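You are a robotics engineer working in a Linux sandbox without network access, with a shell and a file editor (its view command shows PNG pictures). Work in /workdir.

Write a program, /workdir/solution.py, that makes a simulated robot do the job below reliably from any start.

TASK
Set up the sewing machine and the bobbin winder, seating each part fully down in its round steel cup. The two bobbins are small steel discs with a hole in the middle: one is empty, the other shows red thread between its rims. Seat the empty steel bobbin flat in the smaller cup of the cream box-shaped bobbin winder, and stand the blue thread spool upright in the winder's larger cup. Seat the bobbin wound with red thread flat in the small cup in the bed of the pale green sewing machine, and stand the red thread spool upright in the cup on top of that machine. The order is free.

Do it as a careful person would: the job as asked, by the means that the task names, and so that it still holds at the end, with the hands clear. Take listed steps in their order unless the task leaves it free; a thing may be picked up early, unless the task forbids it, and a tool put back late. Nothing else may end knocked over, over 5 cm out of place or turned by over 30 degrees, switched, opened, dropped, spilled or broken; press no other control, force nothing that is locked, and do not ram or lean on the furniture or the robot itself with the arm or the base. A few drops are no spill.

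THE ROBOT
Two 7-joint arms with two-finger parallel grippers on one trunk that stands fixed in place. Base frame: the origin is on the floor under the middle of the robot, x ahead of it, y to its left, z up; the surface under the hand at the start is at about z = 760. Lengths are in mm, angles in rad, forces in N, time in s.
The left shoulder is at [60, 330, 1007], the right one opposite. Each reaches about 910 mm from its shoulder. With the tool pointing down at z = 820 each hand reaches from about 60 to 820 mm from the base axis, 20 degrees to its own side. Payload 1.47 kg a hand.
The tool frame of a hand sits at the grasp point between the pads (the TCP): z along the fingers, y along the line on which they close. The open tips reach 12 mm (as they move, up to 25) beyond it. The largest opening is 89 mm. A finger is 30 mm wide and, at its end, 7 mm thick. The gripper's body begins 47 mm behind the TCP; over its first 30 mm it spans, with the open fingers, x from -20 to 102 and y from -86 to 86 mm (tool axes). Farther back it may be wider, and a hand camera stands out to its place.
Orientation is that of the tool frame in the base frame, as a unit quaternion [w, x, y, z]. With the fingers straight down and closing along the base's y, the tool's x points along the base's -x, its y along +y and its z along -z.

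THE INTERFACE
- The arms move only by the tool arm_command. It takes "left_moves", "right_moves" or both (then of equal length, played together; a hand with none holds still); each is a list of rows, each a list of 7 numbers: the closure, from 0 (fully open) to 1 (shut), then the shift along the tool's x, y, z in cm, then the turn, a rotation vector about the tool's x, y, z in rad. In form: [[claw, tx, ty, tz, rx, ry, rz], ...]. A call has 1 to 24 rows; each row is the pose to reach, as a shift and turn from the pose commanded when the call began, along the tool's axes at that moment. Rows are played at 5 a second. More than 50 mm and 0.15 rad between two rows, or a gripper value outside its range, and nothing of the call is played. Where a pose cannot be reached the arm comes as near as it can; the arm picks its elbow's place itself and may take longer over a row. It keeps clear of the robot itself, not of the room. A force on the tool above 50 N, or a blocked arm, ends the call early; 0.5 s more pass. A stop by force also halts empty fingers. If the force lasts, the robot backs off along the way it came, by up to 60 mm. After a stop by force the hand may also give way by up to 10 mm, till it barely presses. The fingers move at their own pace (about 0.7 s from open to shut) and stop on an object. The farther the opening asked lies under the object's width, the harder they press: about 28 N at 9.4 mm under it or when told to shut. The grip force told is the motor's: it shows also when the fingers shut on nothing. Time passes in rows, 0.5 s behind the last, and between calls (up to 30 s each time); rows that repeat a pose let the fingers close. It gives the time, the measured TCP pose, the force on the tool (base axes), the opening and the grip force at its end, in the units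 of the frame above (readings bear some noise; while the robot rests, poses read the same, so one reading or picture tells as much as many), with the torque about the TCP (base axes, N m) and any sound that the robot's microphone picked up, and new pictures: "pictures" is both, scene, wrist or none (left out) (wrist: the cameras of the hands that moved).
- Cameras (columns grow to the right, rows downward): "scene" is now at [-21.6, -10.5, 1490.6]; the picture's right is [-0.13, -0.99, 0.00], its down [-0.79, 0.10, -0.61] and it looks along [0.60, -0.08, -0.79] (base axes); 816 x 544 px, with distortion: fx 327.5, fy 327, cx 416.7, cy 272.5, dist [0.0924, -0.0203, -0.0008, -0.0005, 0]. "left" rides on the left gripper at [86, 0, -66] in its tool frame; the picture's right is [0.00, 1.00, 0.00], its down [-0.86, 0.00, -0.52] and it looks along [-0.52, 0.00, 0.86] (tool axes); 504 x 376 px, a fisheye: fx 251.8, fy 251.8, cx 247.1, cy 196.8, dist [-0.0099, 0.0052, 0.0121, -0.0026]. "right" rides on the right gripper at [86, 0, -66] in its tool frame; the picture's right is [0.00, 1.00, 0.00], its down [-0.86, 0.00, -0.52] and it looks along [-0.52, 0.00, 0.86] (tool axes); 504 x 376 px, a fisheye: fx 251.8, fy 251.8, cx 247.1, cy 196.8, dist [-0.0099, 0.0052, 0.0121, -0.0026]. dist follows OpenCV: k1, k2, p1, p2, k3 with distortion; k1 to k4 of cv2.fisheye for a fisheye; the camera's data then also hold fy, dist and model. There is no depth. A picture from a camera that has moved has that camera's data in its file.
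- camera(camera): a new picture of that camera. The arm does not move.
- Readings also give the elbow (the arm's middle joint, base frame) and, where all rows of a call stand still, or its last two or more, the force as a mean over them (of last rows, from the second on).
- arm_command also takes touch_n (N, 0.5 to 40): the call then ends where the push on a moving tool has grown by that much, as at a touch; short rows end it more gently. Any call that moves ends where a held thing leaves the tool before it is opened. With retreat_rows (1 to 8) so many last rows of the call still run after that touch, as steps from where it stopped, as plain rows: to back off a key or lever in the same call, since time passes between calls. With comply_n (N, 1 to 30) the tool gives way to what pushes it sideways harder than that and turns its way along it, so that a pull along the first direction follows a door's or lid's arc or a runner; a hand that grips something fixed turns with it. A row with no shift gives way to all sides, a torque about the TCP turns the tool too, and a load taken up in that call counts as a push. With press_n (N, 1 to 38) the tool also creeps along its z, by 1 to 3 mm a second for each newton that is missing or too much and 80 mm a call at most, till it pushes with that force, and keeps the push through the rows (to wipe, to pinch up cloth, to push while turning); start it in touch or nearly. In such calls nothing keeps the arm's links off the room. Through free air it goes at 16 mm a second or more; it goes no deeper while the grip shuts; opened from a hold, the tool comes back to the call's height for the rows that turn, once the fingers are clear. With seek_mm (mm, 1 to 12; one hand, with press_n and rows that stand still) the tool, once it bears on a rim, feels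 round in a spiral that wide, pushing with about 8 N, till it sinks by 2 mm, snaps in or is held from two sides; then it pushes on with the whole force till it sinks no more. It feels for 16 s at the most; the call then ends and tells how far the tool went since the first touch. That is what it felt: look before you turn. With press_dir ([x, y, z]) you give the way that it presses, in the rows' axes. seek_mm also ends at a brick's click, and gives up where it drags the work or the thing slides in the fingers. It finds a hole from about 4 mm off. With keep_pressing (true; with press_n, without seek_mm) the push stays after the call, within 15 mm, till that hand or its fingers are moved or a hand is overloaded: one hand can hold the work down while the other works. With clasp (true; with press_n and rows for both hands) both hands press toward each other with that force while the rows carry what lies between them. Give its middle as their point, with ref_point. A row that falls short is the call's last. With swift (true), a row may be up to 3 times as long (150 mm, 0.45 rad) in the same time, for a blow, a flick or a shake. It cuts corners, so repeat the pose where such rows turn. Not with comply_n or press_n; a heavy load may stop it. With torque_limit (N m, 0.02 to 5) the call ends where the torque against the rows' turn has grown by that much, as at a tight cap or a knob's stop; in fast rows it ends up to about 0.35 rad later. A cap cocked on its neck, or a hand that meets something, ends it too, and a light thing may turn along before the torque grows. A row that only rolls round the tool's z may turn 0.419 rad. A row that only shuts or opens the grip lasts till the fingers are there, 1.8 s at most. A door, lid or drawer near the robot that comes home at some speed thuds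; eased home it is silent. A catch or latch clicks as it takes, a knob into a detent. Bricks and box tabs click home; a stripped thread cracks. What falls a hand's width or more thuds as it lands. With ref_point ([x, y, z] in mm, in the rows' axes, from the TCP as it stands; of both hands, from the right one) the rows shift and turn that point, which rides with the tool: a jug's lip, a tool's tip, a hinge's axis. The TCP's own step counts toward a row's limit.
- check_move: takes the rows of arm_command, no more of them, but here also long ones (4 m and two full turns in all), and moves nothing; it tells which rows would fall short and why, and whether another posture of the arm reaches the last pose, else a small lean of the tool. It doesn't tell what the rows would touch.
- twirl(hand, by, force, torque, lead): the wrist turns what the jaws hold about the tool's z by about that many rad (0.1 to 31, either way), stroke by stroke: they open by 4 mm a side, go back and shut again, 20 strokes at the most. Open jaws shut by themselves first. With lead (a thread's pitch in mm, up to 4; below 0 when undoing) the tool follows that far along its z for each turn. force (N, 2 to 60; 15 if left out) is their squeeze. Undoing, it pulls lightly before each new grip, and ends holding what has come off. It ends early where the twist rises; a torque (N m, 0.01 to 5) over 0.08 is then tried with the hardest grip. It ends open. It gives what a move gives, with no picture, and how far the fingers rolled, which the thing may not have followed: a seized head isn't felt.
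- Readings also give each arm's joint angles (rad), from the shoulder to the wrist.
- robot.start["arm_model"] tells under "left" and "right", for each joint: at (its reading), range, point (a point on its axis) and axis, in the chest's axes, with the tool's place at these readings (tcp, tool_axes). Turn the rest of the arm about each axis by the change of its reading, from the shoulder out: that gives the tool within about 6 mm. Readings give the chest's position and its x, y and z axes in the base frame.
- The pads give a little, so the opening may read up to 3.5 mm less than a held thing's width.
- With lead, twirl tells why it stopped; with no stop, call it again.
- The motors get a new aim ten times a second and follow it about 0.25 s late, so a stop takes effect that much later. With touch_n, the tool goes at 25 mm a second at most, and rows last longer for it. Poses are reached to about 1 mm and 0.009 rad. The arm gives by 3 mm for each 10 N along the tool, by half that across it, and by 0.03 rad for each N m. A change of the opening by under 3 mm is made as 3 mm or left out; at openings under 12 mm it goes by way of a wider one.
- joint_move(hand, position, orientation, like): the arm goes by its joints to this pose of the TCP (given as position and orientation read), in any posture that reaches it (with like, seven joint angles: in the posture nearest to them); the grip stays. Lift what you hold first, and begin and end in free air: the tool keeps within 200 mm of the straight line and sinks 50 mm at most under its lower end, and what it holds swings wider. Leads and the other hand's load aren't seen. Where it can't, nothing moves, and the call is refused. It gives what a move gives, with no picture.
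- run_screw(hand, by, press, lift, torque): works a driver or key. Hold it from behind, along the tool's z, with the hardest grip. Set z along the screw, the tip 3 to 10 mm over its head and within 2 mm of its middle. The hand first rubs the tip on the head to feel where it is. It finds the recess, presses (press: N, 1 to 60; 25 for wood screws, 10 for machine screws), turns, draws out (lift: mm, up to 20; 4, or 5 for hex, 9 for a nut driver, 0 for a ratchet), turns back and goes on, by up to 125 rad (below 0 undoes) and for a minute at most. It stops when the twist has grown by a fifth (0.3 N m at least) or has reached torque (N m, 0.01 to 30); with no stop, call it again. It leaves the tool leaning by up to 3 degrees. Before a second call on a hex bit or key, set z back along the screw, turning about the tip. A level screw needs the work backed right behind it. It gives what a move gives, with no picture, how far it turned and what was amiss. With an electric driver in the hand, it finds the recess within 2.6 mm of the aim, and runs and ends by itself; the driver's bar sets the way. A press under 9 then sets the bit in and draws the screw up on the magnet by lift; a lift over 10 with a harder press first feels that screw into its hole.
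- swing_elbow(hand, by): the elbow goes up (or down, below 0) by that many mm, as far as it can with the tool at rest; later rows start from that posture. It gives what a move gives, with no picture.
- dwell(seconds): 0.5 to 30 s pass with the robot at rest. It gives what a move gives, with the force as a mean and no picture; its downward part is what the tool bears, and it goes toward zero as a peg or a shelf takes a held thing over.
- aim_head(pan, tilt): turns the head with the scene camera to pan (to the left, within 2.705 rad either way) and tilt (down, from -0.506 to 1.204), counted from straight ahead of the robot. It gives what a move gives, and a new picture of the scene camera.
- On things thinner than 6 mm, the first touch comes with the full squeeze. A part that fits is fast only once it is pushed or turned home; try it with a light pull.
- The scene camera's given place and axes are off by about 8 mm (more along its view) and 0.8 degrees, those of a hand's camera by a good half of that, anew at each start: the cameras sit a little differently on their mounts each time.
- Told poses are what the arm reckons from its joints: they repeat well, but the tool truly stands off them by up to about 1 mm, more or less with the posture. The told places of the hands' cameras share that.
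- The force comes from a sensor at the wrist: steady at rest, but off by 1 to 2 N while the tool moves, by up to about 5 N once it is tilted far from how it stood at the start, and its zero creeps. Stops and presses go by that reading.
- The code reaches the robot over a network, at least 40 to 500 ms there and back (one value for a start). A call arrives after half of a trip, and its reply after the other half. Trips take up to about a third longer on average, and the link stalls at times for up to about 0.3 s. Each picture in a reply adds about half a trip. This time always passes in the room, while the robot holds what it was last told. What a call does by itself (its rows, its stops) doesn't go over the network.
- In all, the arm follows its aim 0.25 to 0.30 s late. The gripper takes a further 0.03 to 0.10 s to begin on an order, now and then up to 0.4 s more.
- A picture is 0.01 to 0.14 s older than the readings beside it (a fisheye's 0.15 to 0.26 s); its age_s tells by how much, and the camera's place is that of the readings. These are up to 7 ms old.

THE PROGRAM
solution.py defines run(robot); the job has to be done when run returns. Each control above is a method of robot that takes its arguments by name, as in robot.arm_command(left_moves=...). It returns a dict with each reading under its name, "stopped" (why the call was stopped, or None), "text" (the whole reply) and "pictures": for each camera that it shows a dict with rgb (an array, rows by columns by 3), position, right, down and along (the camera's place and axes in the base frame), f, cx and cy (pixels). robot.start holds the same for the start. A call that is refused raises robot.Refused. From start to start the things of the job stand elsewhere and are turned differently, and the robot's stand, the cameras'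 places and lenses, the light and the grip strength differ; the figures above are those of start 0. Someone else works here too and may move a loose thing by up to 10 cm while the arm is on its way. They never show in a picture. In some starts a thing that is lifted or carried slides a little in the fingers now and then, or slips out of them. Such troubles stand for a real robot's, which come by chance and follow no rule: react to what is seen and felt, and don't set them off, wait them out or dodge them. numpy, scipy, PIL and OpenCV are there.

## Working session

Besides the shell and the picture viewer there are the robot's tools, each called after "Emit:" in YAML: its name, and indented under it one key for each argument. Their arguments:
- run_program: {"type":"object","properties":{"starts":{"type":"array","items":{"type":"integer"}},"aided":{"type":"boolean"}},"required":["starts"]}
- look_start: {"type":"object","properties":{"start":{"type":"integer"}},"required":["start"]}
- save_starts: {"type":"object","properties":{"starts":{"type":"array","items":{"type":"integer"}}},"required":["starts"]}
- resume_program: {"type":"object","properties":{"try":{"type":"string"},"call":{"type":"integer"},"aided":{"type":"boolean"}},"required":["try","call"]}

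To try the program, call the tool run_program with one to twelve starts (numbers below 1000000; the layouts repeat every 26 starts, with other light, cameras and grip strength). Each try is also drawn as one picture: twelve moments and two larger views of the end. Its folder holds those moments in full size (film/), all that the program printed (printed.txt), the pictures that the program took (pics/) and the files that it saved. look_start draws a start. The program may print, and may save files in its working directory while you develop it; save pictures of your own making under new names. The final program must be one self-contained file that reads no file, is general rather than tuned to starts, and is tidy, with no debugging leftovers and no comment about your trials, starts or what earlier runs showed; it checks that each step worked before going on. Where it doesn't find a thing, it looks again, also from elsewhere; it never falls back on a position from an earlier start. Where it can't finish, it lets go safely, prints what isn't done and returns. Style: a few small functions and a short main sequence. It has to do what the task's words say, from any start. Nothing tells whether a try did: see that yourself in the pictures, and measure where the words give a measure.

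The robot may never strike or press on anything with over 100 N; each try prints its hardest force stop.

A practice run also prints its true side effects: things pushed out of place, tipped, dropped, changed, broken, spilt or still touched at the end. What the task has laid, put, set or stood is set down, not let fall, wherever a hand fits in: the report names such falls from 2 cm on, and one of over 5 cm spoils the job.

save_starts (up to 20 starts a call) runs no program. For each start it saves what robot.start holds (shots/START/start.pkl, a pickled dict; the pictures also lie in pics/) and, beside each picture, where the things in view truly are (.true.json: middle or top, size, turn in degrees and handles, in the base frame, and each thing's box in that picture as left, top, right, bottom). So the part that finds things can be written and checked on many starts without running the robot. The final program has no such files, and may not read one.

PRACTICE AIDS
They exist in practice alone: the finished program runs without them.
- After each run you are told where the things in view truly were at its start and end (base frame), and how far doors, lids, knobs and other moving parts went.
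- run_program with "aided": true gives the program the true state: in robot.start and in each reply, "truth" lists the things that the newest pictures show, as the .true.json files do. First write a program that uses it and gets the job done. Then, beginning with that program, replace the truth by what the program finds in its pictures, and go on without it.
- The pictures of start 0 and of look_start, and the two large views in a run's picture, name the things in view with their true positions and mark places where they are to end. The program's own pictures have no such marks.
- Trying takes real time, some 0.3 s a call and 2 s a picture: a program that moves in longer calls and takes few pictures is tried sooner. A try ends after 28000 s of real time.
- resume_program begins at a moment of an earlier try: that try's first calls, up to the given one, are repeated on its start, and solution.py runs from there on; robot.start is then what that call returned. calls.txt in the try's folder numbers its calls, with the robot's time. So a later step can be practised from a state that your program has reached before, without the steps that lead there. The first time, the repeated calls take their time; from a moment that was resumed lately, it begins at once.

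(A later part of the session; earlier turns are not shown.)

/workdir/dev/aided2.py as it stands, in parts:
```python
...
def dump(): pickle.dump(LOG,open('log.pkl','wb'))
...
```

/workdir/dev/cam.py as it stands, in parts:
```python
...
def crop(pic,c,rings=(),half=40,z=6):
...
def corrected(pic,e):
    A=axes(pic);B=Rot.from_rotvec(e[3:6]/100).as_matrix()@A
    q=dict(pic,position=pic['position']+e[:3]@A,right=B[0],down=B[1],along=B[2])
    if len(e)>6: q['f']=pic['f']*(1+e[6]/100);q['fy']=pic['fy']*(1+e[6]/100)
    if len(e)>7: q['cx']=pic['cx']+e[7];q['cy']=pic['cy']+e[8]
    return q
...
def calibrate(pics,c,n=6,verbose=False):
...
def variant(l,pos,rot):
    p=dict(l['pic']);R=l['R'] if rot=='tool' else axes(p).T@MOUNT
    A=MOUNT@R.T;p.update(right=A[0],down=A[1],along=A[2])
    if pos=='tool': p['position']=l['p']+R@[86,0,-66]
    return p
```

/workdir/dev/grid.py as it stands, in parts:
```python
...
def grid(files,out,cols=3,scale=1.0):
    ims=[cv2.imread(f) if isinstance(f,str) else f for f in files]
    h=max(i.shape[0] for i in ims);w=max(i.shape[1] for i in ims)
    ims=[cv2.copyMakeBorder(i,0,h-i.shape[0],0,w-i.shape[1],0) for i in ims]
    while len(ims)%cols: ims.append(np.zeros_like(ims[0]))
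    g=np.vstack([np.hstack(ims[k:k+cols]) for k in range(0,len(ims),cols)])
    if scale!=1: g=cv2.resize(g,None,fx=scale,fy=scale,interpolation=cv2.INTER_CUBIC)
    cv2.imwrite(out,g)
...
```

Emit:
run_program:
  starts: [1,2,3,4,5,6,7,8,14,19]
  aided: true

```text
start 1: the program ran to its end; ended at 172 s after 137 calls; force stops 0; side effects: none; picture: runs/008_start1/film.png
truly, at the start (base frame, mm): bare steel bobbin middle [486.0, 126.0, 766.0], turned 92.0 degrees; bobbin winder's chuck top [605.0, 140.0, 804.0], turned -90.0 degrees; blue thread spool middle [436.0, 390.0, 781.0], turned 129.0 degrees; bobbin winder's spool cup top [605.0, 60.0, 803.0], turned -90.0 degrees; red bobbin middle [433.0, -78.0, 766.0], turned -159.0 degrees; sewing machine's bobbin cup top [564.0, -240.0, 813.0], turned -90.0 degrees; red thread spool middle [416.0, -343.0, 781.0], turned -31.0 degrees; sewing machine's spool cup top [626.0, -290.0, 1028.0], turned -90.0 degrees; sewing machine sew key middle [586.0, -148.0, 925.0], slid to -0.0 (shut 0.0, open 2.0); button press lever middle [629.0, 348.0, 1082.0], turned to 0.0 degrees (shut 0.0, open 66.0); sewing machine foot lifter middle [626.0, -102.0, 943.0], turned to 40.0 degrees (shut 0.0, open 40.0)
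truly, at the end (base frame, mm): bare steel bobbin middle [606.0, 141.0, 810.0], turned 104.0 degrees; bobbin winder's chuck top [605.0, 140.0, 804.0], turned -88.0 degrees; blue thread spool middle [465.0, 195.0, 775.0], turned 170.0 degrees; bobbin winder's spool cup top [605.0, 60.0, 803.0], turned -90.0 degrees; red bobbin middle [564.0, -240.0, 819.0], turned -162.0 degrees; sewing machine's bobbin cup top [564.0, -240.0, 813.0], turned -90.0 degrees; red thread spool middle [626.0, -290.0, 1049.0], turned -25.0 degrees; sewing machine's spool cup top [626.0, -290.0, 1028.0], turned -90.0 degrees; button press lever middle [629.0, 348.0, 1082.0], turned to 0.0 degrees (shut 0.0, open 66.0); sewing machine hand wheel middle [626.0, -486.0, 970.0], turned to -0.0 degrees (shut 0.0, open 180.0); sewing machine sew key middle [586.0, -148.0, 925.0], slid to -0.0 (shut 0.0, open 2.0); sewing machine switch middle [568.0, -420.0, 850.0], turned to -7.0 degrees (shut -7.0, open 7.0); sewing machine middle [626.0, -280.0, 899.0], turned -90.0 degrees; sewing machine foot lifter middle [626.0, -102.0, 943.0], turned to 39.9 degrees (shut 0.0, open 40.0); button press ram middle [701.0, 379.0, 937.0], slid to 0.0 (shut 0.0, open 76.0); sewing machine needle bar middle [614.0, -148.0, 880.0], slid to 0.4 (shut 0.0, open 15.0)
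truly, parts that move: sewing machine sew key slides from 0 (shut) to 2 (open) mm: -0 at the start, -0 to -0 on the way, -0 at the end; button press lever turns from 0 (shut) to 66 (open) degrees: 0 at the start, 0 to 0 on the way, 0 at the end; sewing machine foot lifter turns from 0 (shut) to 40 (open) degrees: 40 at the start, 39.9 to 40 on the way, 39.9 at the end; sewing machine hand wheel turns from 0 (shut) to 180 (open) degrees: -0 at the start, -0 to -0 on the way, -0 at the end; sewing machine switch turns from -7 (shut) to 7 (open) degrees: -7 at the start, -7 to -7 on the way, -7 at the end; button press ram slides from 0 (shut) to 76 (open) mm: 0 at the start, 0 to 0 on the way, 0 at the end; bobbin winder spindle turns from 0 (shut) to 90 (open) degrees: -0 at the start, -0 to 1.6 on the way, 1.6 at the end; bobbin winder switch turns from -7 (shut) to 7 (open) degrees: -7 at the start, -7 to -7 on the way, -7 at the end
blue thread spool ([-0.4, 0.0, 0.2], 0, 30.7) stopped stopped in row 7 (left hand): the held thing left the tool; the commanded pose is now the measured one [492.5 149.2 866.2] [-0.2 -0.1 -0.2]
LOST {'name': 'blue thread spool', 'centre': [465.0, 195.0, 775.0], 'size': [32.0, 32.0, 42.0], 'yaw': 170.0, 'tilt': 90, 'foot_top_z': [754.0, 796.0]}
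LYING {'name': 'blue thread spool', 'centre': [465.0, 195.0, 775.0], 'size': [32.0, 32.0, 42.0], 'yaw': 170.0, 'tilt': 90, 'foot_top_z': [754.0, 796.0]}
bare steel bobbin ([-0.1, 0.1, 0.1], 0, 20.8) over ([0.2, 0.1, -0.5], 0, 20.8) touch [0.4 0.3 2.8] end [1. 1. 6.] 0
red thread spool ([-0.4, -0.1, -0.3], 0, 30.7) over ([-0.5, 0.0, 0.2], 0, 30.7) touch [-0.3 -0.3  0.1] end [ 0.  0. 21.] 0
red bobbin ([-0.5, 0.0, 0.8], 0, 19.5) over ([-0.7, 0.4, 0.6], 0, 19.5) touch [0.3 0.3 1.1] end [0. 0. 6.] 0

start 2: the program ran to its end; ended at 213 s after 137 calls; force stops 0; side effects: none; picture: runs/008_start2/film.png
truly, at the start (base frame, mm): bare steel bobbin middle [418.0, 287.0, 766.0], turned 52.0 degrees; bobbin winder's chuck top [555.0, 140.0, 804.0], turned -90.0 degrees; blue thread spool middle [380.0, 360.0, 781.0], turned 58.0 degrees; bobbin winder's spool cup top [555.0, 60.0, 803.0], turned -90.0 degrees; red bobbin middle [374.0, -119.0, 766.0], turned 58.0 degrees; sewing machine's bobbin cup top [514.0, -240.0, 813.0], turned -90.0 degrees; red thread spool middle [433.0, -102.0, 781.0], turned -20.0 degrees; sewing machine's spool cup top [576.0, -290.0, 1028.0], turned -90.0 degrees; button press lever middle [579.0, 348.0, 1082.0], turned to 0.0 degrees (shut 0.0, open 66.0); sewing machine sew key middle [536.0, -148.0, 925.0], slid to -0.0 (shut 0.0, open 2.0); sewing machine foot lifter middle [576.0, -102.0, 943.0], turned to 40.0 degrees (shut 0.0, open 40.0); sewing machine needle bar middle [564.0, -148.0, 880.0], slid to 0.3 (shut 0.0, open 15.0); sewing machine presser foot middle [578.0, -148.0, 852.0], slid to 16.0 (shut 0.0, open 16.0); sewing machine middle [576.0, -280.0, 899.0], turned -90.0 degrees
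truly, at the end (base frame, mm): bare steel bobbin middle [555.0, 139.0, 810.0], turned 43.0 degrees; bobbin winder's chuck top [555.0, 140.0, 804.0], turned -92.0 degrees; blue thread spool middle [554.0, 59.0, 824.0], turned 37.0 degrees; bobbin winder's spool cup top [555.0, 60.0, 803.0], turned -90.0 degrees; red bobbin middle [515.0, -240.0, 819.0], turned 57.0 degrees; sewing machine's bobbin cup top [514.0, -240.0, 813.0], turned -90.0 degrees; red thread spool middle [576.0, -290.0, 1049.0], turned -31.0 degrees; sewing machine's spool cup top [576.0, -290.0, 1028.0], turned -90.0 degrees; button press lever middle [579.0, 348.0, 1082.0], turned to 0.0 degrees (shut 0.0, open 66.0); sewing machine hand wheel middle [576.0, -486.0, 970.0], turned to -0.0 degrees (shut 0.0, open 180.0); sewing machine sew key middle [536.0, -148.0, 925.0], slid to -0.0 (shut 0.0, open 2.0); sewing machine switch middle [518.0, -420.0, 850.0], turned to -7.0 degrees (shut -7.0, open 7.0); sewing machine middle [576.0, -280.0, 899.0], turned -90.0 degrees; button press ram middle [651.0, 379.0, 937.0], slid to 0.0 (shut 0.0, open 76.0); sewing machine foot lifter middle [576.0, -102.0, 943.0], turned to 39.9 degrees (shut 0.0, open 40.0); sewing machine needle bar middle [564.0, -148.0, 880.0], slid to 0.4 (shut 0.0, open 15.0)
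truly, parts that move: button press lever turns from 0 (shut) to 66 (open) degrees: 0 at the start, 0 to 0 on the way, 0 at the end; sewing machine sew key slides from 0 (shut) to 2 (open) mm: -0 at the start, -0 to -0 on the way, -0 at the end; sewing machine foot lifter turns from 0 (shut) to 40 (open) degrees: 40 at the start, 39.9 to 40 on the way, 39.9 at the end; sewing machine needle bar slides from 0 (shut) to 15 (open) mm: 0.3 at the start, 0.3 to 0.4 on the way, 0.4 at the end; sewing machine presser foot slides from 0 (shut) to 16 (open) mm: 16 at the start, 16 to 16 on the way, 16 at the end; button press ram slides from 0 (shut) to 76 (open) mm: 0 at the start, 0 to 0 on the way, 0 at the end; sewing machine hand wheel turns from 0 (shut) to 180 (open) degrees: -0 at the start, -0 to -0 on the way, -0 at the end; sewing machine switch turns from -7 (shut) to 7 (open) degrees: -7 at the start, -7 to -7 on the way, -7 at the end
blue thread spool ([-0.1, -0.2, -0.1], 0, 31.6) over ([-1.1, -0.7, 0.8], 0, 31.6) touch [-0.2 -0.6 -0.1] end [-1. -1. 21.] 0
bare steel bobbin ([-0.1, -0.7, -0.2], 0, 20.8) over ([-0.2, -0.8, -0.4], 1, 20.8) touch [ 0.6 -0.3  1.6] end [ 0. -1.  6.] 0
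red thread spool ([-0.5, 0.4, -0.3], 0, 30.0) over ([-0.6, 0.4, -0.3], 0, 30.0) touch [-0.1 -0.   0.6] end [ 0.  0. 21.] 0
red bobbin ([-0.1, -0.3, 0.1], 0, 20.4) over ([-0.2, 0.2, -0.0], 1, 20.4) touch [ 0.8 -0.1  1.4] end [1. 0. 6.] 0

start 3: the program ran to its end; ended at 203 s after 141 calls; force stops 0; side effects: none; picture: runs/008_start3/film.png
truly, at the start (base frame, mm): bare steel bobbin middle [464.0, 194.0, 766.0], turned 105.0 degrees; bobbin winder's chuck top [605.0, 90.0, 804.0], turned -90.0 degrees; blue thread spool middle [342.0, 128.0, 781.0], turned 72.0 degrees; bobbin winder's spool cup top [605.0, 10.0, 803.0], turned -90.0 degrees; red bobbin middle [427.0, -122.0, 766.0], turned -5.0 degrees; sewing machine's bobbin cup top [564.0, -290.0, 813.0], turned -90.0 degrees; red thread spool middle [365.0, -217.0, 781.0], turned 95.0 degrees; sewing machine's spool cup top [626.0, -340.0, 1028.0], turned -90.0 degrees; button press lever middle [629.0, 298.0, 1082.0], turned to 0.0 degrees (shut 0.0, open 66.0); sewing machine sew key middle [586.0, -198.0, 925.0], slid to -0.0 (shut 0.0, open 2.0); sewing machine foot lifter middle [626.0, -153.0, 943.0], turned to 40.0 degrees (shut 0.0, open 40.0)
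truly, at the end (base frame, mm): bare steel bobbin middle [605.0, 90.0, 810.0], turned 102.0 degrees; bobbin winder's chuck top [605.0, 90.0, 804.0], turned -90.0 degrees; blue thread spool middle [606.0, 10.0, 824.0], turned 67.0 degrees; bobbin winder's spool cup top [605.0, 10.0, 803.0], turned -90.0 degrees; red bobbin middle [563.0, -289.0, 819.0], turned -17.0 degrees; sewing machine's bobbin cup top [564.0, -290.0, 813.0], turned -90.0 degrees; red thread spool middle [626.0, -340.0, 1049.0], turned 79.0 degrees; sewing machine's spool cup top [626.0, -340.0, 1028.0], turned -90.0 degrees; button press lever middle [629.0, 298.0, 1082.0], turned to 0.0 degrees (shut 0.0, open 66.0); sewing machine sew key middle [586.0, -198.0, 925.0], slid to -0.0 (shut 0.0, open 2.0); sewing machine middle [626.0, -330.0, 899.0], turned -90.0 degrees; sewing machine foot lifter middle [626.0, -153.0, 943.0], turned to 39.9 degrees (shut 0.0, open 40.0); sewing machine hand wheel middle [626.0, -536.0, 970.0], turned to -0.0 degrees (shut 0.0, open 180.0); sewing machine switch middle [568.0, -470.0, 850.0], turned to -7.0 degrees (shut -7.0, open 7.0); sewing machine needle bar middle [614.0, -198.0, 880.0], slid to 0.4 (shut 0.0, open 15.0); button press ram middle [701.0, 329.0, 937.0], slid to 0.0 (shut 0.0, open 76.0)
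truly, parts that move: button press lever turns from 0 (shut) to 66 (open) degrees: 0 at the start, 0 to 0 on the way, 0 at the end; sewing machine sew key slides from 0 (shut) to 2 (open) mm: -0 at the start, -0 to -0 on the way, -0 at the end; sewing machine foot lifter turns from 0 (shut) to 40 (open) degrees: 40 at the start, 39.9 to 40 on the way, 39.9 at the end; sewing machine hand wheel turns from 0 (shut) to 180 (open) degrees: -0 at the start, -0 to -0 on the way, -0 at the end; button press ram slides from 0 (shut) to 76 (open) mm: 0 at the start, 0 to 0 on the way, 0 at the end; bobbin winder spindle turns from 0 (shut) to 90 (open) degrees: -0 at the start, -0.3 to 1.9 on the way, -0.3 at the end; bobbin winder switch turns from -7 (shut) to 7 (open) degrees: -7 at the start, -7 to -7 on the way, -7 at the end; sewing machine needle bar slides from 0 (shut) to 15 (open) mm: 0.3 at the start, 0.3 to 0.4 on the way, 0.4 at the end
blue thread spool ([0.3, 0.9, 0.3], 0, 29.9) over ([0.0, 0.5, -2.4], 0, 29.7) touch [-0.2  0.   2.6] end [ 1.  0. 21.] 0
moved bare steel bobbin [464. 194. 760.] [402. 160. 760.]
bare steel bobbin ([-0.0, 0.4, -0.4], 0, 20.7) over ([-0.1, -0.3, -0.5], 0, 20.7) touch [ 1.1 -1.2  3.3] end [0. 0. 6.] 0
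red thread spool ([0.2, 0.2, -0.6], 0, 32.0) over ([0.3, -0.1, -1.0], 0, 32.0) touch [-0.2  0.2  0.7] end [ 0.  0. 21.] 0
red bobbin ([-0.7, -0.3, -0.2], 0, 20.7) over ([-0.6, 0.6, -0.8], 0, 20.7) touch [-0.1  0.3  1.3] end [-1.  1.  6.] 0

start 4: the program ran to its end; ended at 163 s after 136 calls; force stops 0; side effects: none; picture: runs/008_start4/film.png
truly, at the start (base frame, mm): bare steel bobbin middle [513.0, 208.0, 766.0], turned 92.0 degrees; bobbin winder's chuck top [655.0, 140.0, 804.0], turned -90.0 degrees; blue thread spool middle [541.0, 312.0, 781.0], turned 94.0 degrees; bobbin winder's spool cup top [655.0, 60.0, 803.0], turned -90.0 degrees; red bobbin middle [495.0, -212.0, 766.0], turned -115.0 degrees; sewing machine's bobbin cup top [614.0, -240.0, 813.0], turned -90.0 degrees; red thread spool middle [505.0, -282.0, 781.0], turned -46.0 degrees; sewing machine's spool cup top [676.0, -290.0, 1028.0], turned -90.0 degrees; button press lever middle [679.0, 348.0, 1082.0], turned to 0.0 degrees (shut 0.0, open 66.0); sewing machine sew key middle [636.0, -148.0, 925.0], slid to -0.0 (shut 0.0, open 2.0)
truly, at the end (base frame, mm): bare steel bobbin middle [656.0, 139.0, 810.0], turned 92.0 degrees; bobbin winder's chuck top [655.0, 140.0, 804.0], turned -87.0 degrees; blue thread spool middle [569.0, 280.0, 775.0], turned 66.0 degrees; bobbin winder's spool cup top [655.0, 60.0, 803.0], turned -90.0 degrees; red bobbin middle [614.0, -240.0, 819.0], turned -120.0 degrees; sewing machine's bobbin cup top [614.0, -240.0, 813.0], turned -90.0 degrees; red thread spool middle [675.0, -290.0, 1049.0], turned -43.0 degrees; sewing machine's spool cup top [676.0, -290.0, 1028.0], turned -90.0 degrees; button press lever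 middle [679.0, 348.0, 1082.0], turned to 0.0 degrees (shut 0.0, open 66.0); sewing machine sew key middle [636.0, -148.0, 925.0], slid to -0.0 (shut 0.0, open 2.0); sewing machine hand wheel middle [676.0, -486.0, 970.0], turned to 0.0 degrees (shut 0.0, open 180.0); sewing machine switch middle [618.0, -420.0, 850.0], turned to -7.0 degrees (shut -7.0, open 7.0); sewing machine middle [676.0, -280.0, 899.0], turned -90.0 degrees
truly, parts that move: button press lever turns from 0 (shut) to 66 (open) degrees: 0 at the start, 0 to 0 on the way, 0 at the end; sewing machine sew key slides from 0 (shut) to 2 (open) mm: -0 at the start, -0 to -0 on the way, -0 at the end; bobbin winder switch turns from -7 (shut) to 7 (open) degrees: -7 at the start, -7 to -7 on the way, -7 at the end; bobbin winder spindle turns from 0 (shut) to 90 (open) degrees: -0 at the start, -0 to 2.6 on the way, 2.6 at the end; button press ram slides from 0 (shut) to 76 (open) mm: 0 at the start, 0 to 0 on the way, 0 at the end; sewing machine foot lifter turns from 0 (shut) to 40 (open) degrees: 40 at the start, 40 to 40 on the way, 40 at the end; sewing machine needle bar slides from 0 (shut) to 15 (open) mm: 0.3 at the start, 0.3 to 0.3 on the way, 0.3 at the end; sewing machine presser foot slides from 0 (shut) to 16 (open) mm: 16 at the start, 16 to 16 on the way, 16 at the end
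blue thread spool ([-0.1, 0.3, -0.3], 0, 31.6) stopped stopped in row 3 (left hand): the held thing left the tool; the commanded pose is now the measured one [536.9 311.4 834.6] [-0.1 -0.2  0. ]
LOST {'name': 'blue thread spool', 'centre': [569.0, 280.0, 775.0], 'size': [32.0, 32.0, 42.0], 'yaw': 66.0, 'tilt': 90, 'foot_top_z': [754.0, 796.0]}
LYING {'name': 'blue thread spool', 'centre': [569.0, 280.0, 775.0], 'size': [32.0, 32.0, 42.0], 'yaw': 66.0, 'tilt': 90, 'foot_top_z': [754.0, 796.0]}
bare steel bobbin ([-0.0, -0.4, -0.2], 0, 20.9) over ([-0.3, -0.5, -0.5], 0, 20.9) touch [ 0.3 -0.5  2.2] end [ 1. -1.  6.] 0
red thread spool ([-0.4, -0.3, -0.2], 0, 31.6) over ([-0.7, -0.4, -0.1], 1, 31.2) touch [-0.3 -0.2  0.2] end [-1.  0. 21.] 0
red bobbin ([0.2, -0.2, -0.2], 0, 19.6) over ([0.4, -0.2, -0.0], 0, 19.6) touch [0.  0.5 1. ] end [0. 0. 6.] 0

start 5: the program ran to its end; ended at 177 s after 137 calls; force stops 0; side effects: none; picture: runs/008_start5/film.png
truly, at the start (base frame, mm): bare steel bobbin middle [511.0, 208.0, 766.0], turned 176.0 degrees; bobbin winder's chuck top [655.0, 90.0, 804.0], turned -90.0 degrees; blue thread spool middle [421.0, 70.0, 781.0], turned -89.0 degrees; bobbin winder's spool cup top [655.0, 10.0, 803.0], turned -90.0 degrees; red bobbin middle [486.0, -235.0, 766.0], turned -13.0 degrees; sewing machine's bobbin cup top [614.0, -290.0, 813.0], turned -90.0 degrees; red thread spool middle [377.0, -324.0, 781.0], turned 142.0 degrees; sewing machine's spool cup top [676.0, -340.0, 1028.0], turned -90.0 degrees; button press lever middle [679.0, 298.0, 1082.0], turned to 0.0 degrees (shut 0.0, open 66.0)
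truly, at the end (base frame, mm): bare steel bobbin middle [654.0, 88.0, 810.0], turned 174.0 degrees; bobbin winder's chuck top [655.0, 90.0, 804.0], turned -90.0 degrees; blue thread spool middle [655.0, 9.0, 824.0], turned -89.0 degrees; bobbin winder's spool cup top [655.0, 10.0, 803.0], turned -90.0 degrees; red bobbin middle [614.0, -291.0, 819.0], turned -24.0 degrees; sewing machine's bobbin cup top [614.0, -290.0, 813.0], turned -90.0 degrees; red thread spool middle [676.0, -340.0, 1049.0], turned 142.0 degrees; sewing machine's spool cup top [676.0, -340.0, 1028.0], turned -90.0 degrees; button press lever middle [679.0, 298.0, 1082.0], turned to 0.0 degrees (shut 0.0, open 66.0); sewing machine sew key middle [636.0, -198.0, 925.0], slid to -0.0 (shut 0.0, open 2.0); sewing machine switch middle [618.0, -470.0, 850.0], turned to -7.0 degrees (shut -7.0, open 7.0); sewing machine middle [676.0, -330.0, 899.0], turned -90.0 degrees; sewing machine foot lifter middle [676.0, -153.0, 943.0], turned to 39.9 degrees (shut 0.0, open 40.0); sewing machine hand wheel middle [676.0, -536.0, 970.0], turned to -0.0 degrees (shut 0.0, open 180.0); sewing machine needle bar middle [664.0, -198.0, 880.0], slid to 0.4 (shut 0.0, open 15.0)
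truly, parts that move: button press lever turns from 0 (shut) to 66 (open) degrees: 0 at the start, 0 to 0 on the way, 0 at the end; sewing machine sew key slides from 0 (shut) to 2 (open) mm: -0 at the start, -0 to -0 on the way, -0 at the end; button press ram slides from 0 (shut) to 76 (open) mm: 0 at the start, 0 to 0 on the way, 0 at the end; bobbin winder spindle turns from 0 (shut) to 90 (open) degrees: -0 at the start, -0.2 to 0.1 on the way, 0.1 at the end; bobbin winder switch turns from -7 (shut) to 7 (open) degrees: -7 at the start, -7 to -7 on the way, -7 at the end; sewing machine foot lifter turns from 0 (shut) to 40 (open) degrees: 40 at the start, 39.9 to 40 on the way, 39.9 at the end; sewing machine needle bar slides from 0 (shut) to 15 (open) mm: 0.3 at the start, 0.3 to 0.4 on the way, 0.4 at the end; sewing machine presser foot slides from 0 (shut) to 16 (open) mm: 16 at the start, 16 to 16 on the way, 16 at the end
blue thread spool ([-0.5, -0.9, -0.3], 0, 32.0) over ([-1.0, -1.2, -0.4], 0, 32.0) touch [0.4 0.2 0.3] end [ 0. -1. 21.] 0
bare steel bobbin ([-0.8, -0.8, -0.6], 0, 20.7) over ([-1.4, -1.5, -0.2], 0, 20.7) touch [0.6 0.2 1.8] end [-1. -2.  6.] 0
red thread spool ([-0.3, 0.4, -0.2], 0, 29.6) over ([-0.0, 0.4, -4.2], 0, 29.6) touch [-0.1  0.5  3.7] end [ 0.  0. 21.] 0
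red bobbin ([0.0, 0.1, -0.6], 0, 20.4) over ([-0.5, -0.2, -0.7], 0, 20.4) touch [ 0.1 -0.7  1.3] end [ 0. -1.  6.] 0

start 6: the program ran to its end; ended at 179 s after 137 calls; force stops 0; side effects: none; picture: runs/008_start6/film.png
truly, at the start (base frame, mm): bare steel bobbin middle [438.0, 262.0, 766.0], turned -55.0 degrees; bobbin winder's chuck top [555.0, 140.0, 804.0], turned -90.0 degrees; blue thread spool middle [388.0, 411.0, 781.0], turned -167.0 degrees; bobbin winder's spool cup top [555.0, 60.0, 803.0], turned -90.0 degrees; red bobbin middle [378.0, -110.0, 766.0], turned 52.0 degrees; sewing machine's bobbin cup top [514.0, -240.0, 813.0], turned -90.0 degrees; red thread spool middle [287.0, -92.0, 781.0], turned 105.0 degrees; sewing machine's spool cup top [576.0, -290.0, 1028.0], turned -90.0 degrees; button press lever middle [579.0, 348.0, 1082.0], turned to 0.0 degrees (shut 0.0, open 66.0); sewing machine sew key middle [536.0, -148.0, 925.0], slid to -0.0 (shut 0.0, open 2.0); sewing machine foot lifter middle [576.0, -102.0, 943.0], turned to 40.0 degrees (shut 0.0, open 40.0)
truly, at the end (base frame, mm): bare steel bobbin middle [556.0, 140.0, 810.0], turned -66.0 degrees; bobbin winder's chuck top [555.0, 140.0, 804.0], turned -89.0 degrees; blue thread spool middle [554.0, 60.0, 824.0], turned 164.0 degrees; bobbin winder's spool cup top [555.0, 60.0, 803.0], turned -90.0 degrees; red bobbin middle [514.0, -239.0, 819.0], turned 49.0 degrees; sewing machine's bobbin cup top [514.0, -240.0, 813.0], turned -90.0 degrees; red thread spool middle [576.0, -290.0, 1049.0], turned 97.0 degrees; sewing machine's spool cup top [576.0, -290.0, 1028.0], turned -90.0 degrees; button press lever middle [579.0, 348.0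, 1082.0], turned to 0.0 degrees (shut 0.0, open 66.0); sewing machine hand wheel middle [576.0, -486.0, 970.0], turned to -0.0 degrees (shut 0.0, open 180.0); sewing machine sew key middle [536.0, -148.0, 925.0], slid to -0.0 (shut 0.0, open 2.0); sewing machine switch middle [518.0, -420.0, 850.0], turned to -7.0 degrees (shut -7.0, open 7.0); sewing machine middle [576.0, -280.0, 899.0], turned -90.0 degrees; button press ram middle [651.0, 379.0, 937.0], slid to 0.0 (shut 0.0, open 76.0); sewing machine foot lifter middle [576.0, -102.0, 943.0], turned to 39.9 degrees (shut 0.0, open 40.0); sewing machine needle bar middle [564.0, -148.0, 880.0], slid to 0.4 (shut 0.0, open 15.0)
truly, parts that move: button press lever turns from 0 (shut) to 66 (open) degrees: 0 at the start, 0 to 0 on the way, 0 at the end; sewing machine sew key slides from 0 (shut) to 2 (open) mm: -0 at the start, -0 to -0 on the way, -0 at the end; sewing machine foot lifter turns from 0 (shut) to 40 (open) degrees: 40 at the start, 39.9 to 40 on the way, 39.9 at the end; button press ram slides from 0 (shut) to 76 (open) mm: 0 at the start, 0 to 0 on the way, 0 at the end; sewing machine hand wheel turns from 0 (shut) to 180 (open) degrees: -0 at the start, -0 to -0 on the way, -0 at the end; sewing machine switch turns from -7 (shut) to 7 (open) degrees: -7 at the start, -7 to -7 on the way, -7 at the end; bobbin winder spindle turns from 0 (shut) to 90 (open) degrees: -0 at the start, -0 to 1.2 on the way, 1.2 at the end; bobbin winder switch turns from -7 (shut) to 7 (open) degrees: -7 at the start, -7 to -7 on the way, -7 at the end
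blue thread spool ([-0.5, -0.7, -0.6], 0, 31.0) over ([-1.2, -0.2, -0.6], 0, 31.0) touch [ 0.1 -0.5  0.5] end [-1.  0. 21.] 0
bare steel bobbin ([0.2, -0.4, 0.2], 0, 20.5) over ([-0.3, -0.0, -0.0], 0, 20.5) touch [ 0.2 -0.1  2.1] end [1. 0. 6.] 0
red thread spool ([0.4, -0.0, -0.0], 0, 30.2) over ([0.4, 0.2, 0.6], 0, 30.2) touch [-0.1  0.2 -0.1] end [ 0.  0. 21.] 0
red bobbin ([-0.4, -0.0, -0.1], 0, 20.9) over ([-0.4, -0.1, -0.5], 0, 20.9) touch [1.4 0.5 1.1] end [0. 1. 6.] 0

start 7: the program ran to its end; ended at 159 s after 137 calls; force stops 0; side effects: none; picture: runs/008_start7/film.png
truly, at the start (base frame, mm): bare steel bobbin middle [454.0, 234.0, 766.0], turned 112.0 degrees; bobbin winder's chuck top [605.0, 140.0, 804.0], turned -90.0 degrees; blue thread spool middle [384.0, 340.0, 781.0], turned -16.0 degrees; bobbin winder's spool cup top [605.0, 60.0, 803.0], turned -90.0 degrees; red bobbin middle [436.0, -131.0, 766.0], turned -76.0 degrees; sewing machine's bobbin cup top [564.0, -240.0, 813.0], turned -90.0 degrees; red thread spool middle [480.0, -200.0, 781.0], turned -59.0 degrees; sewing machine's spool cup top [626.0, -290.0, 1028.0], turned -90.0 degrees; button press lever middle [629.0, 348.0, 1082.0], turned to 0.0 degrees (shut 0.0, open 66.0); sewing machine sew key middle [586.0, -148.0, 925.0], slid to -0.0 (shut 0.0, open 2.0); sewing machine foot lifter middle [626.0, -103.0, 943.0], turned to 40.0 degrees (shut 0.0, open 40.0)
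truly, at the end (base frame, mm): bare steel bobbin middle [605.0, 140.0, 813.0], turned 112.0 degrees; bobbin winder's chuck top [605.0, 140.0, 804.0], turned -90.0 degrees; blue thread spool middle [606.0, 60.0, 824.0], turned -32.0 degrees; bobbin winder's spool cup top [605.0, 60.0, 803.0], turned -90.0 degrees; red bobbin middle [564.0, -240.0, 819.0], turned -77.0 degrees; sewing machine's bobbin cup top [564.0, -240.0, 813.0], turned -90.0 degrees; red thread spool middle [626.0, -290.0, 1049.0], turned -71.0 degrees; sewing machine's spool cup top [626.0, -290.0, 1028.0], turned -90.0 degrees; button press lever middle [629.0, 348.0, 1082.0], turned to 0.0 degrees (shut 0.0, open 66.0); sewing machine hand wheel middle [626.0, -486.0, 970.0], turned to -0.0 degrees (shut 0.0, open 180.0); sewing machine sew key middle [586.0, -148.0, 925.0], slid to -0.0 (shut 0.0, open 2.0); sewing machine switch middle [568.0, -420.0, 850.0], turned to -7.0 degrees (shut -7.0, open 7.0); sewing machine middle [626.0, -280.0, 899.0], turned -90.0 degrees; sewing machine foot lifter middle [626.0, -103.0, 943.0], turned to 40.0 degrees (shut 0.0, open 40.0); button press ram middle [701.0, 379.0, 937.0], slid to 0.0 (shut 0.0, open 76.0); sewing machine needle bar middle [614.0, -148.0, 880.0], slid to 0.3 (shut 0.0, open 15.0)
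truly, parts that move: button press lever turns from 0 (shut) to 66 (open) degrees: 0 at the start, 0 to 0 on the way, 0 at the end; sewing machine sew key slides from 0 (shut) to 2 (open) mm: -0 at the start, -0 to -0 on the way, -0 at the end; sewing machine foot lifter turns from 0 (shut) to 40 (open) degrees: 40 at the start, 40 to 40 on the way, 40 at the end; sewing machine hand wheel turns from 0 (shut) to 180 (open) degrees: -0 at the start, -0 to -0 on the way, -0 at the end; sewing machine switch turns from -7 (shut) to 7 (open) degrees: -7 at the start, -7 to -7 on the way, -7 at the end; button press ram slides from 0 (shut) to 76 (open) mm: 0 at the start, 0 to 0 on the way, 0 at the end; bobbin winder spindle turns from 0 (shut) to 90 (open) degrees: -0 at the start, -0 to 0.1 on the way, 0.1 at the end; bobbin winder switch turns from -7 (shut) to 7 (open) degrees: -7 at the start, -7 to -7 on the way, -7 at the end
blue thread spool ([0.6, 0.0, 0.5], 0, 31.4) over ([0.8, 0.1, 0.4], 0, 31.4) touch [ 0.4  0.2 -0.7] end [ 1.  0. 21.] 0
bare steel bobbin ([1.4, 0.3, 0.4], 0, 19.5) over ([2.5, 0.6, 0.5], 1, 19.5) touch [-0.5  0.5  5.4] end [0. 0. 9.] 17
red thread spool ([0.1, -0.6, -0.3], 0, 30.7) over ([-0.3, 0.1, -0.6], 0, 30.7) touch [0.1 0.4 0.2] end [ 0.  0. 21.] 0
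red bobbin ([-0.8, 0.2, -0.3], 0, 20.5) over ([-0.9, 0.3, -0.7], 0, 20.5) touch [-0.1 -0.3  1.1] end [0. 0. 6.] 0

start 8: the program ran to its end; ended at 178 s after 141 calls; force stops 0; side effects: none; picture: runs/008_start8/film.png
truly, at the start (base frame, mm): bare steel bobbin middle [507.0, 132.0, 766.0], turned -110.0 degrees; bobbin winder's chuck top [655.0, 140.0, 804.0], turned -90.0 degrees; blue thread spool middle [477.0, 449.0, 781.0], turned 25.0 degrees; bobbin winder's spool cup top [655.0, 60.0, 803.0], turned -90.0 degrees; red bobbin middle [485.0, -125.0, 766.0], turned -10.0 degrees; sewing machine's bobbin cup top [614.0, -240.0, 813.0], turned -90.0 degrees; red thread spool middle [535.0, -64.0, 781.0], turned -25.0 degrees; sewing machine's spool cup top [676.0, -290.0, 1028.0], turned -90.0 degrees; button press lever middle [679.0, 348.0, 1082.0], turned to 0.0 degrees (shut 0.0, open 66.0); sewing machine sew key middle [636.0, -148.0, 925.0], slid to -0.0 (shut 0.0, open 2.0)
truly, at the end (base frame, mm): bare steel bobbin middle [656.0, 140.0, 810.0], turned -114.0 degrees; bobbin winder's chuck top [655.0, 140.0, 804.0], turned -91.0 degrees; blue thread spool middle [655.0, 60.0, 824.0], turned -6.0 degrees; bobbin winder's spool cup top [655.0, 60.0, 803.0], turned -90.0 degrees; red bobbin middle [615.0, -240.0, 819.0], turned -21.0 degrees; sewing machine's bobbin cup top [614.0, -240.0, 813.0], turned -90.0 degrees; red thread spool middle [676.0, -290.0, 1049.0], turned -35.0 degrees; sewing machine's spool cup top [676.0, -290.0, 1028.0], turned -90.0 degrees; button press lever middle [679.0, 348.0, 1082.0], turned to 0.0 degrees (shut 0.0, open 66.0); sewing machine hand wheel middle [676.0, -486.0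, 970.0], turned to -0.0 degrees (shut 0.0, open 180.0); sewing machine sew key middle [636.0, -148.0, 925.0], slid to -0.0 (shut 0.0, open 2.0); sewing machine switch middle [618.0, -420.0, 850.0], turned to -7.0 degrees (shut -7.0, open 7.0); sewing machine middle [676.0, -280.0, 899.0], turned -90.0 degrees
truly, parts that move: button press lever turns from 0 (shut) to 66 (open) degrees: 0 at the start, 0 to 0 on the way, 0 at the end; sewing machine sew key slides from 0 (shut) to 2 (open) mm: -0 at the start, -0 to -0 on the way, -0 at the end; bobbin winder switch turns from -7 (shut) to 7 (open) degrees: -7 at the start, -7 to -7 on the way, -7 at the end; bobbin winder spindle turns from 0 (shut) to 90 (open) degrees: -0 at the start, -1.8 to -0 on the way, -1.3 at the end; button press ram slides from 0 (shut) to 76 (open) mm: 0 at the start, 0 to 0 on the way, 0 at the end; sewing machine foot lifter turns from 0 (shut) to 40 (open) degrees: 40 at the start, 39.9 to 40 on the way, 39.9 at the end; sewing machine needle bar slides from 0 (shut) to 15 (open) mm: 0.3 at the start, 0.3 to 0.4 on the way, 0.4 at the end; sewing machine presser foot slides from 0 (shut) to 16 (open) mm: 16 at the start, 16 to 16 on the way, 16 at the end
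blue thread spool ([-0.5, 0.1, 0.2], 0, 31.6) over ([-0.2, 0.0, -0.0], 0, 31.6) touch [ 0.   0.  -0.4] end [ 0.  0. 21.] 0
bare steel bobbin ([0.2, -0.3, 0.3], 0, 19.6) over ([0.6, -0.3, 0.3], 0, 19.6) touch [0.9 0.2 2.1] end [1. 0. 6.] 0
red thread spool ([-0.3, 0.7, -0.3], 0, 30.0) over ([0.0, -0.1, -0.4], 0, 29.6) touch [ 0.  -0.2  0.1] end [ 0.  0. 21.] 0
moved red bobbin [ 485. -125.  760.] [432. -92. 760.]
red bobbin ([-0.0, -0.1, 0.2], 0, 20.4) over ([0.6, 0.7, 0.2], 1, 20.4) touch [ 0.3 -0.1  0.9] end [1. 0. 6.] 0

start 14: the program ran to its end; ended at 164 s after 137 calls; force stops 0; side effects: none; picture: runs/008_start14/film.png
truly, at the start (base frame, mm): bare steel bobbin middle [426.0, 164.0, 766.0], turned -34.0 degrees; bobbin winder's chuck top [555.0, 140.0, 804.0], turned -90.0 degrees; blue thread spool middle [462.0, 311.0, 781.0], turned -11.0 degrees; bobbin winder's spool cup top [555.0, 60.0, 803.0], turned -90.0 degrees; red bobbin middle [404.0, -273.0, 766.0], turned 74.0 degrees; sewing machine's bobbin cup top [514.0, -240.0, 813.0], turned -90.0 degrees; red thread spool middle [403.0, -208.0, 781.0], turned -169.0 degrees; sewing machine's spool cup top [576.0, -290.0, 1028.0], turned -90.0 degrees; button press lever middle [579.0, 348.0, 1082.0], turned to 0.0 degrees (shut 0.0, open 66.0); sewing machine sew key middle [536.0, -148.0, 925.0], slid to -0.0 (shut 0.0, open 2.0); sewing machine foot lifter middle [576.0, -102.0, 943.0], turned to 40.0 degrees (shut 0.0, open 40.0); sewing machine middle [576.0, -280.0, 899.0], turned -90.0 degrees; sewing machine presser foot middle [578.0, -148.0, 852.0], slid to 16.0 (shut 0.0, open 16.0); sewing machine hand wheel middle [576.0, -486.0, 970.0], turned to -0.0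 degrees (shut 0.0, open 180.0)
truly, at the end (base frame, mm): bare steel bobbin middle [556.0, 140.0, 810.0], turned -30.0 degrees; bobbin winder's chuck top [555.0, 140.0, 804.0], turned -89.0 degrees; blue thread spool middle [555.0, 60.0, 824.0], turned -24.0 degrees; bobbin winder's spool cup top [555.0, 60.0, 803.0], turned -90.0 degrees; red bobbin middle [515.0, -239.0, 821.0], turned 72.0 degrees; sewing machine's bobbin cup top [514.0, -240.0, 813.0], turned -90.0 degrees; red thread spool middle [576.0, -290.0, 1049.0], turned -179.0 degrees; sewing machine's spool cup top [576.0, -290.0, 1028.0], turned -90.0 degrees; button press lever middle [579.0, 348.0, 1082.0], turned to 0.0 degrees (shut 0.0, open 66.0); sewing machine hand wheel middle [576.0, -486.0, 970.0], turned to -0.0 degrees (shut 0.0, open 180.0); sewing machine sew key middle [536.0, -148.0, 925.0], slid to -0.0 (shut 0.0, open 2.0); sewing machine switch middle [518.0, -420.0, 850.0], turned to -7.0 degrees (shut -7.0, open 7.0); sewing machine middle [576.0, -280.0, 899.0], turned -90.0 degrees; button press ram middle [651.0, 379.0, 937.0], slid to 0.0 (shut 0.0, open 76.0); sewing machine foot lifter middle [576.0, -102.0, 943.0], turned to 40.0 degrees (shut 0.0, open 40.0); sewing machine needle bar middle [564.0, -148.0, 880.0], slid to 0.3 (shut 0.0, open 15.0)
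truly, parts that move: button press lever turns from 0 (shut) to 66 (open) degrees: 0 at the start, 0 to 0 on the way, 0 at the end; sewing machine sew key slides from 0 (shut) to 2 (open) mm: -0 at the start, -0 to -0 on the way, -0 at the end; sewing machine foot lifter turns from 0 (shut) to 40 (open) degrees: 40 at the start, 40 to 40 on the way, 40 at the end; sewing machine presser foot slides from 0 (shut) to 16 (open) mm: 16 at the start, 16 to 16 on the way, 16 at the end; sewing machine hand wheel turns from 0 (shut) to 180 (open) degrees: -0 at the start, -0 to -0 on the way, -0 at the end; button press ram slides from 0 (shut) to 76 (open) mm: 0 at the start, 0 to 0 on the way, 0 at the end; sewing machine switch turns from -7 (shut) to 7 (open) degrees: -7 at the start, -7 to -7 on the way, -7 at the end; bobbin winder spindle turns from 0 (shut) to 90 (open) degrees: -0 at the start, -0.7 to 1 on the way, 1 at the end
blue thread spool ([0.2, -0.1, -0.1], 0, 29.6) over ([0.0, 0.0, 0.2], 0, 29.6) touch [ 0.  -0.3  0.2] end [ 0.  0. 21.] 0
bare steel bobbin ([-0.0, 0.6, -0.6], 0, 20.4) over ([-0.5, 0.6, -0.8], 0, 20.4) touch [ 0.2 -0.4  2.4] end [1. 0. 6.] 0
red thread spool ([-0.4, 0.1, -0.8], 0, 31.2) over ([-0.1, 0.0, -1.2], 0, 31.2) touch [-0.5  0.4  0.9] end [ 0.  0. 21.] 0
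red bobbin ([0.6, -0.1, 0.1], 0, 20.4) over ([1.3, -0.2, 0.4], 1, 20.4) touch [ 0.6 -0.2  4.6] end [1. 1. 8.] 17

start 19: the program ran to its end; ended at 172 s after 137 calls; force stops 0; side effects: none; picture: runs/008_start19/film.png
truly, at the start (base frame, mm): bare steel bobbin middle [405.0, 186.0, 766.0], turned -63.0 degrees; bobbin winder's chuck top [555.0, 90.0, 804.0], turned -90.0 degrees; blue thread spool middle [383.0, 72.0, 781.0], turned 54.0 degrees; bobbin winder's spool cup top [555.0, 10.0, 803.0], turned -90.0 degrees; red bobbin middle [363.0, -254.0, 766.0], turned -83.0 degrees; sewing machine's bobbin cup top [514.0, -290.0, 813.0], turned -90.0 degrees; red thread spool middle [274.0, -486.0, 781.0], turned 87.0 degrees; sewing machine's spool cup top [576.0, -340.0, 1028.0], turned -90.0 degrees; button press lever middle [579.0, 298.0, 1082.0], turned to 0.0 degrees (shut 0.0, open 66.0); sewing machine foot lifter middle [576.0, -153.0, 943.0], turned to 40.0 degrees (shut 0.0, open 40.0)
truly, at the end (base frame, mm): bare steel bobbin middle [556.0, 90.0, 810.0], turned -69.0 degrees; bobbin winder's chuck top [555.0, 90.0, 804.0], turned -91.0 degrees; blue thread spool middle [556.0, 11.0, 824.0], turned 54.0 degrees; bobbin winder's spool cup top [555.0, 10.0, 803.0], turned -90.0 degrees; red bobbin middle [515.0, -291.0, 819.0], turned -89.0 degrees; sewing machine's bobbin cup top [514.0, -290.0, 813.0], turned -90.0 degrees; red thread spool middle [576.0, -340.0, 1049.0], turned 122.0 degrees; sewing machine's spool cup top [576.0, -340.0, 1028.0], turned -90.0 degrees; button press lever middle [579.0, 298.0, 1082.0], turned to 0.0 degrees (shut 0.0, open 66.0); sewing machine sew key middle [536.0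, -198.0, 925.0], slid to -0.0 (shut 0.0, open 2.0); sewing machine middle [576.0, -330.0, 899.0], turned -90.0 degrees; sewing machine foot lifter middle [576.0, -153.0, 943.0], turned to 39.9 degrees (shut 0.0, open 40.0); sewing machine hand wheel middle [576.0, -536.0, 970.0], turned to -0.0 degrees (shut 0.0, open 180.0); sewing machine needle bar middle [564.0, -198.0, 880.0], slid to 0.4 (shut 0.0, open 15.0); sewing machine switch middle [518.0, -470.0, 850.0], turned to -7.0 degrees (shut -7.0, open 7.0); button press ram middle [651.0, 329.0, 937.0], slid to 0.0 (shut 0.0, open 76.0)
truly, parts that move: button press lever turns from 0 (shut) to 66 (open) degrees: 0 at the start, 0 to 0 on the way, 0 at the end; sewing machine foot lifter turns from 0 (shut) to 40 (open) degrees: 40 at the start, 39.9 to 40 on the way, 39.9 at the end; button press ram slides from 0 (shut) to 76 (open) mm: 0 at the start, 0 to 0 on the way, 0 at the end; sewing machine sew key slides from 0 (shut) to 2 (open) mm: -0 at the start, -0 to -0 on the way, -0 at the end; sewing machine hand wheel turns from 0 (shut) to 180 (open) degrees: -0 at the start, -0 to -0 on the way, -0 at the end; sewing machine switch turns from -7 (shut) to 7 (open) degrees: -7 at the start, -7 to -7 on the way, -7 at the end; bobbin winder spindle turns from 0 (shut) to 90 (open) degrees: -0 at the start, -1.3 to -0 on the way, -1.3 at the end; bobbin winder switch turns from -7 (shut) to 7 (open) degrees: -7 at the start, -7 to -7 on the way, -7 at the end
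blue thread spool ([0.4, 0.0, -0.7], 0, 31.7) over ([0.3, -0.0, -0.9], 0, 31.7) touch [0.4 0.6 0.9] end [ 1.  1. 21.] 0
bare steel bobbin ([0.0, -0.2, -0.0], 0, 19.5) over ([0.1, -0.2, -0.0], 0, 19.5) touch [0.3 0.2 2. ] end [1. 0. 6.] 0
red thread spool ([0.3, -0.6, 0.3], 0, 32.0) over ([0.4, -0.3, 0.3], 0, 32.0) touch [-0.3 -0.1  0. ] end [ 0.  0. 21.] 0
red bobbin ([0.3, 0.4, -0.4], 0, 20.8) over ([0.3, -0.2, -0.1], 0, 20.8) touch [ 0.1 -0.3  1.7] end [ 1. -1.  6.] 0
```

```bash
cd /workdir; cat > dev/prep.py <<'E'
import pickle,sys,time,glob,os;sys.path.insert(0,'dev')
from cam import *
np.set_printoptions(suppress=True,linewidth=150)
os.makedirs('data',exist_ok=True)
for d in sys.argv[1:]:
    L=pickle.load(open(d+'/log.pkl','rb'))
    for side,s in (('left',1),('right',-1)):
        ls=[l for l in L if l['side']==side]
        for l in ls: l['raw']=l['pic'];l['pic']=variant(l,'tool','tool')
        e=calibrate([l['pic'] for l in ls if l['tag']=='cal'][1:],[430,s*230])
        print(d,side,e.round(2))
        for l in ls: l['nom']=l['pic'];l['pic']=corrected(l['pic'],e)
    pickle.dump(L,open('data/'+os.path.basename(d)+'.pkl','wb'))
E
python3 dev/prep.py runs/006_start0 runs/008_start*
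cat > dev/t1.py <<'E'
import pickle,sys,glob;sys.path.insert(0,'dev')
from cam import *;from grid import grid
ims=[]
for f in sorted(glob.glob('data/008*.pkl'))[:8]:
    L=pickle.load(open(f,'rb'));T={}
    for l in L[::-1]: T.update({t['name']:np.array(t.get('centre',t.get('top'))) for t in l['truth']})
    def add(l,c,r,half): 
        ims.append(cv2.resize(crop(l['pic'],c,[(c,r,(0,255,0))],half=half,z=5),(160,160),interpolation=cv2.INTER_AREA))
    w=[l for l in L if l['tag']=='w'];mb=[l for l in L if l['tag']=='mb'];ms=[l for l in L if l['tag']=='ms']
    add(w[1],T["bobbin winder's chuck"]+[0,0,6],14.5,32);add(w[2],T["bobbin winder's chuck"]+[0,0,6],14.5,32)
    add(w[0],T["bobbin winder's spool cup"]+[0,0,11],20,45);add(w[2],T["bobbin winder's spool cup"]+[0,0,11],20,45)
    add(mb[0],T["sewing machine's bobbin cup"]+[0,0,6],14.5,28);add(ms[1],T["sewing machine's spool cup"]+[0,0,11],20,45)
    for n,r,h,half in (('bare steel bobbin',10.5,6,28),('red bobbin',10.5,6,28),('blue thread spool',16,21,45),('red thread spool',16,21,45)):
        l=[l for l in L if l['tag']=='top '+n][0];t=[t for t in l['truth'] if t['name']==n][0];add(l,np.array(t['centre'])+[0,0,h],r,half)
grid(ims,'dev/a.png',10)
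E
python3 dev/t1.py
```

```text
runs/006_start0 left [-1.44  3.21 -6.35  0.4  -0.36 -0.3 ]
runs/006_start0 right [-3.3  -1.91 -2.87  0.03 -1.27  0.41]
runs/008_start1 left [-2.11 -1.2   1.62 -0.32 -0.31 -0.13]
runs/008_start1 right [ 2.52 -4.36  4.99 -0.28 -0.66  0.37]
runs/008_start14 left [ 2.78  1.73 -3.42  0.18  0.59  0.05]
runs/008_start14 right [-0.73 -2.41 -0.15  1.66 -0.29 -0.83]
runs/008_start19 left [-0.01 -1.54 -3.22  0.35 -0.09 -0.09]
runs/008_start19 right [ 0.05 -1.01 -2.62 -0.4  -1.44 -0.84]
runs/008_start2 left [ 1.2   0.64 -1.42  0.28 -0.31 -0.26]
runs/008_start2 right [ 0.1  -1.33  2.49  0.09 -1.21 -0.07]
runs/008_start3 left [-1.38  4.05 -1.21  0.21 -0.28  0.11]
runs/008_start3 right [-0.68 -6.71  1.1  -0.56  0.26  0.04]
runs/008_start4 left [-2.09 -2.27 -5.62 -0.59 -0.38  0.38]
runs/008_start4 right [-2.17  1.12  0.79  0.25  0.11  0.26]
runs/008_start5 left [ 2.2  -1.27  5.55  1.19  0.49  0.11]
runs/008_start5 right [-0.34  4.15  9.66  1.13 -0.29  0.92]
runs/008_start6 left [-5.85 -0.11 -0.8   0.18  0.49 -0.15]
runs/008_start6 right [-3.2  -1.64 -5.13  0.61  0.48 -0.91]
runs/008_start7 left [-5.59  1.49 -6.27  0.51 -0.05 -0.34]
runs/008_start7 right [ 0.77  0.49  4.44  0.65 -0.3   1.01]
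runs/008_start8 left [ 1.97 -5.52 -0.74  0.56  0.96 -0.53]
runs/008_start8 right [ 3.82 -1.14 -0.1   0.3  -0.25 -0.58]
```

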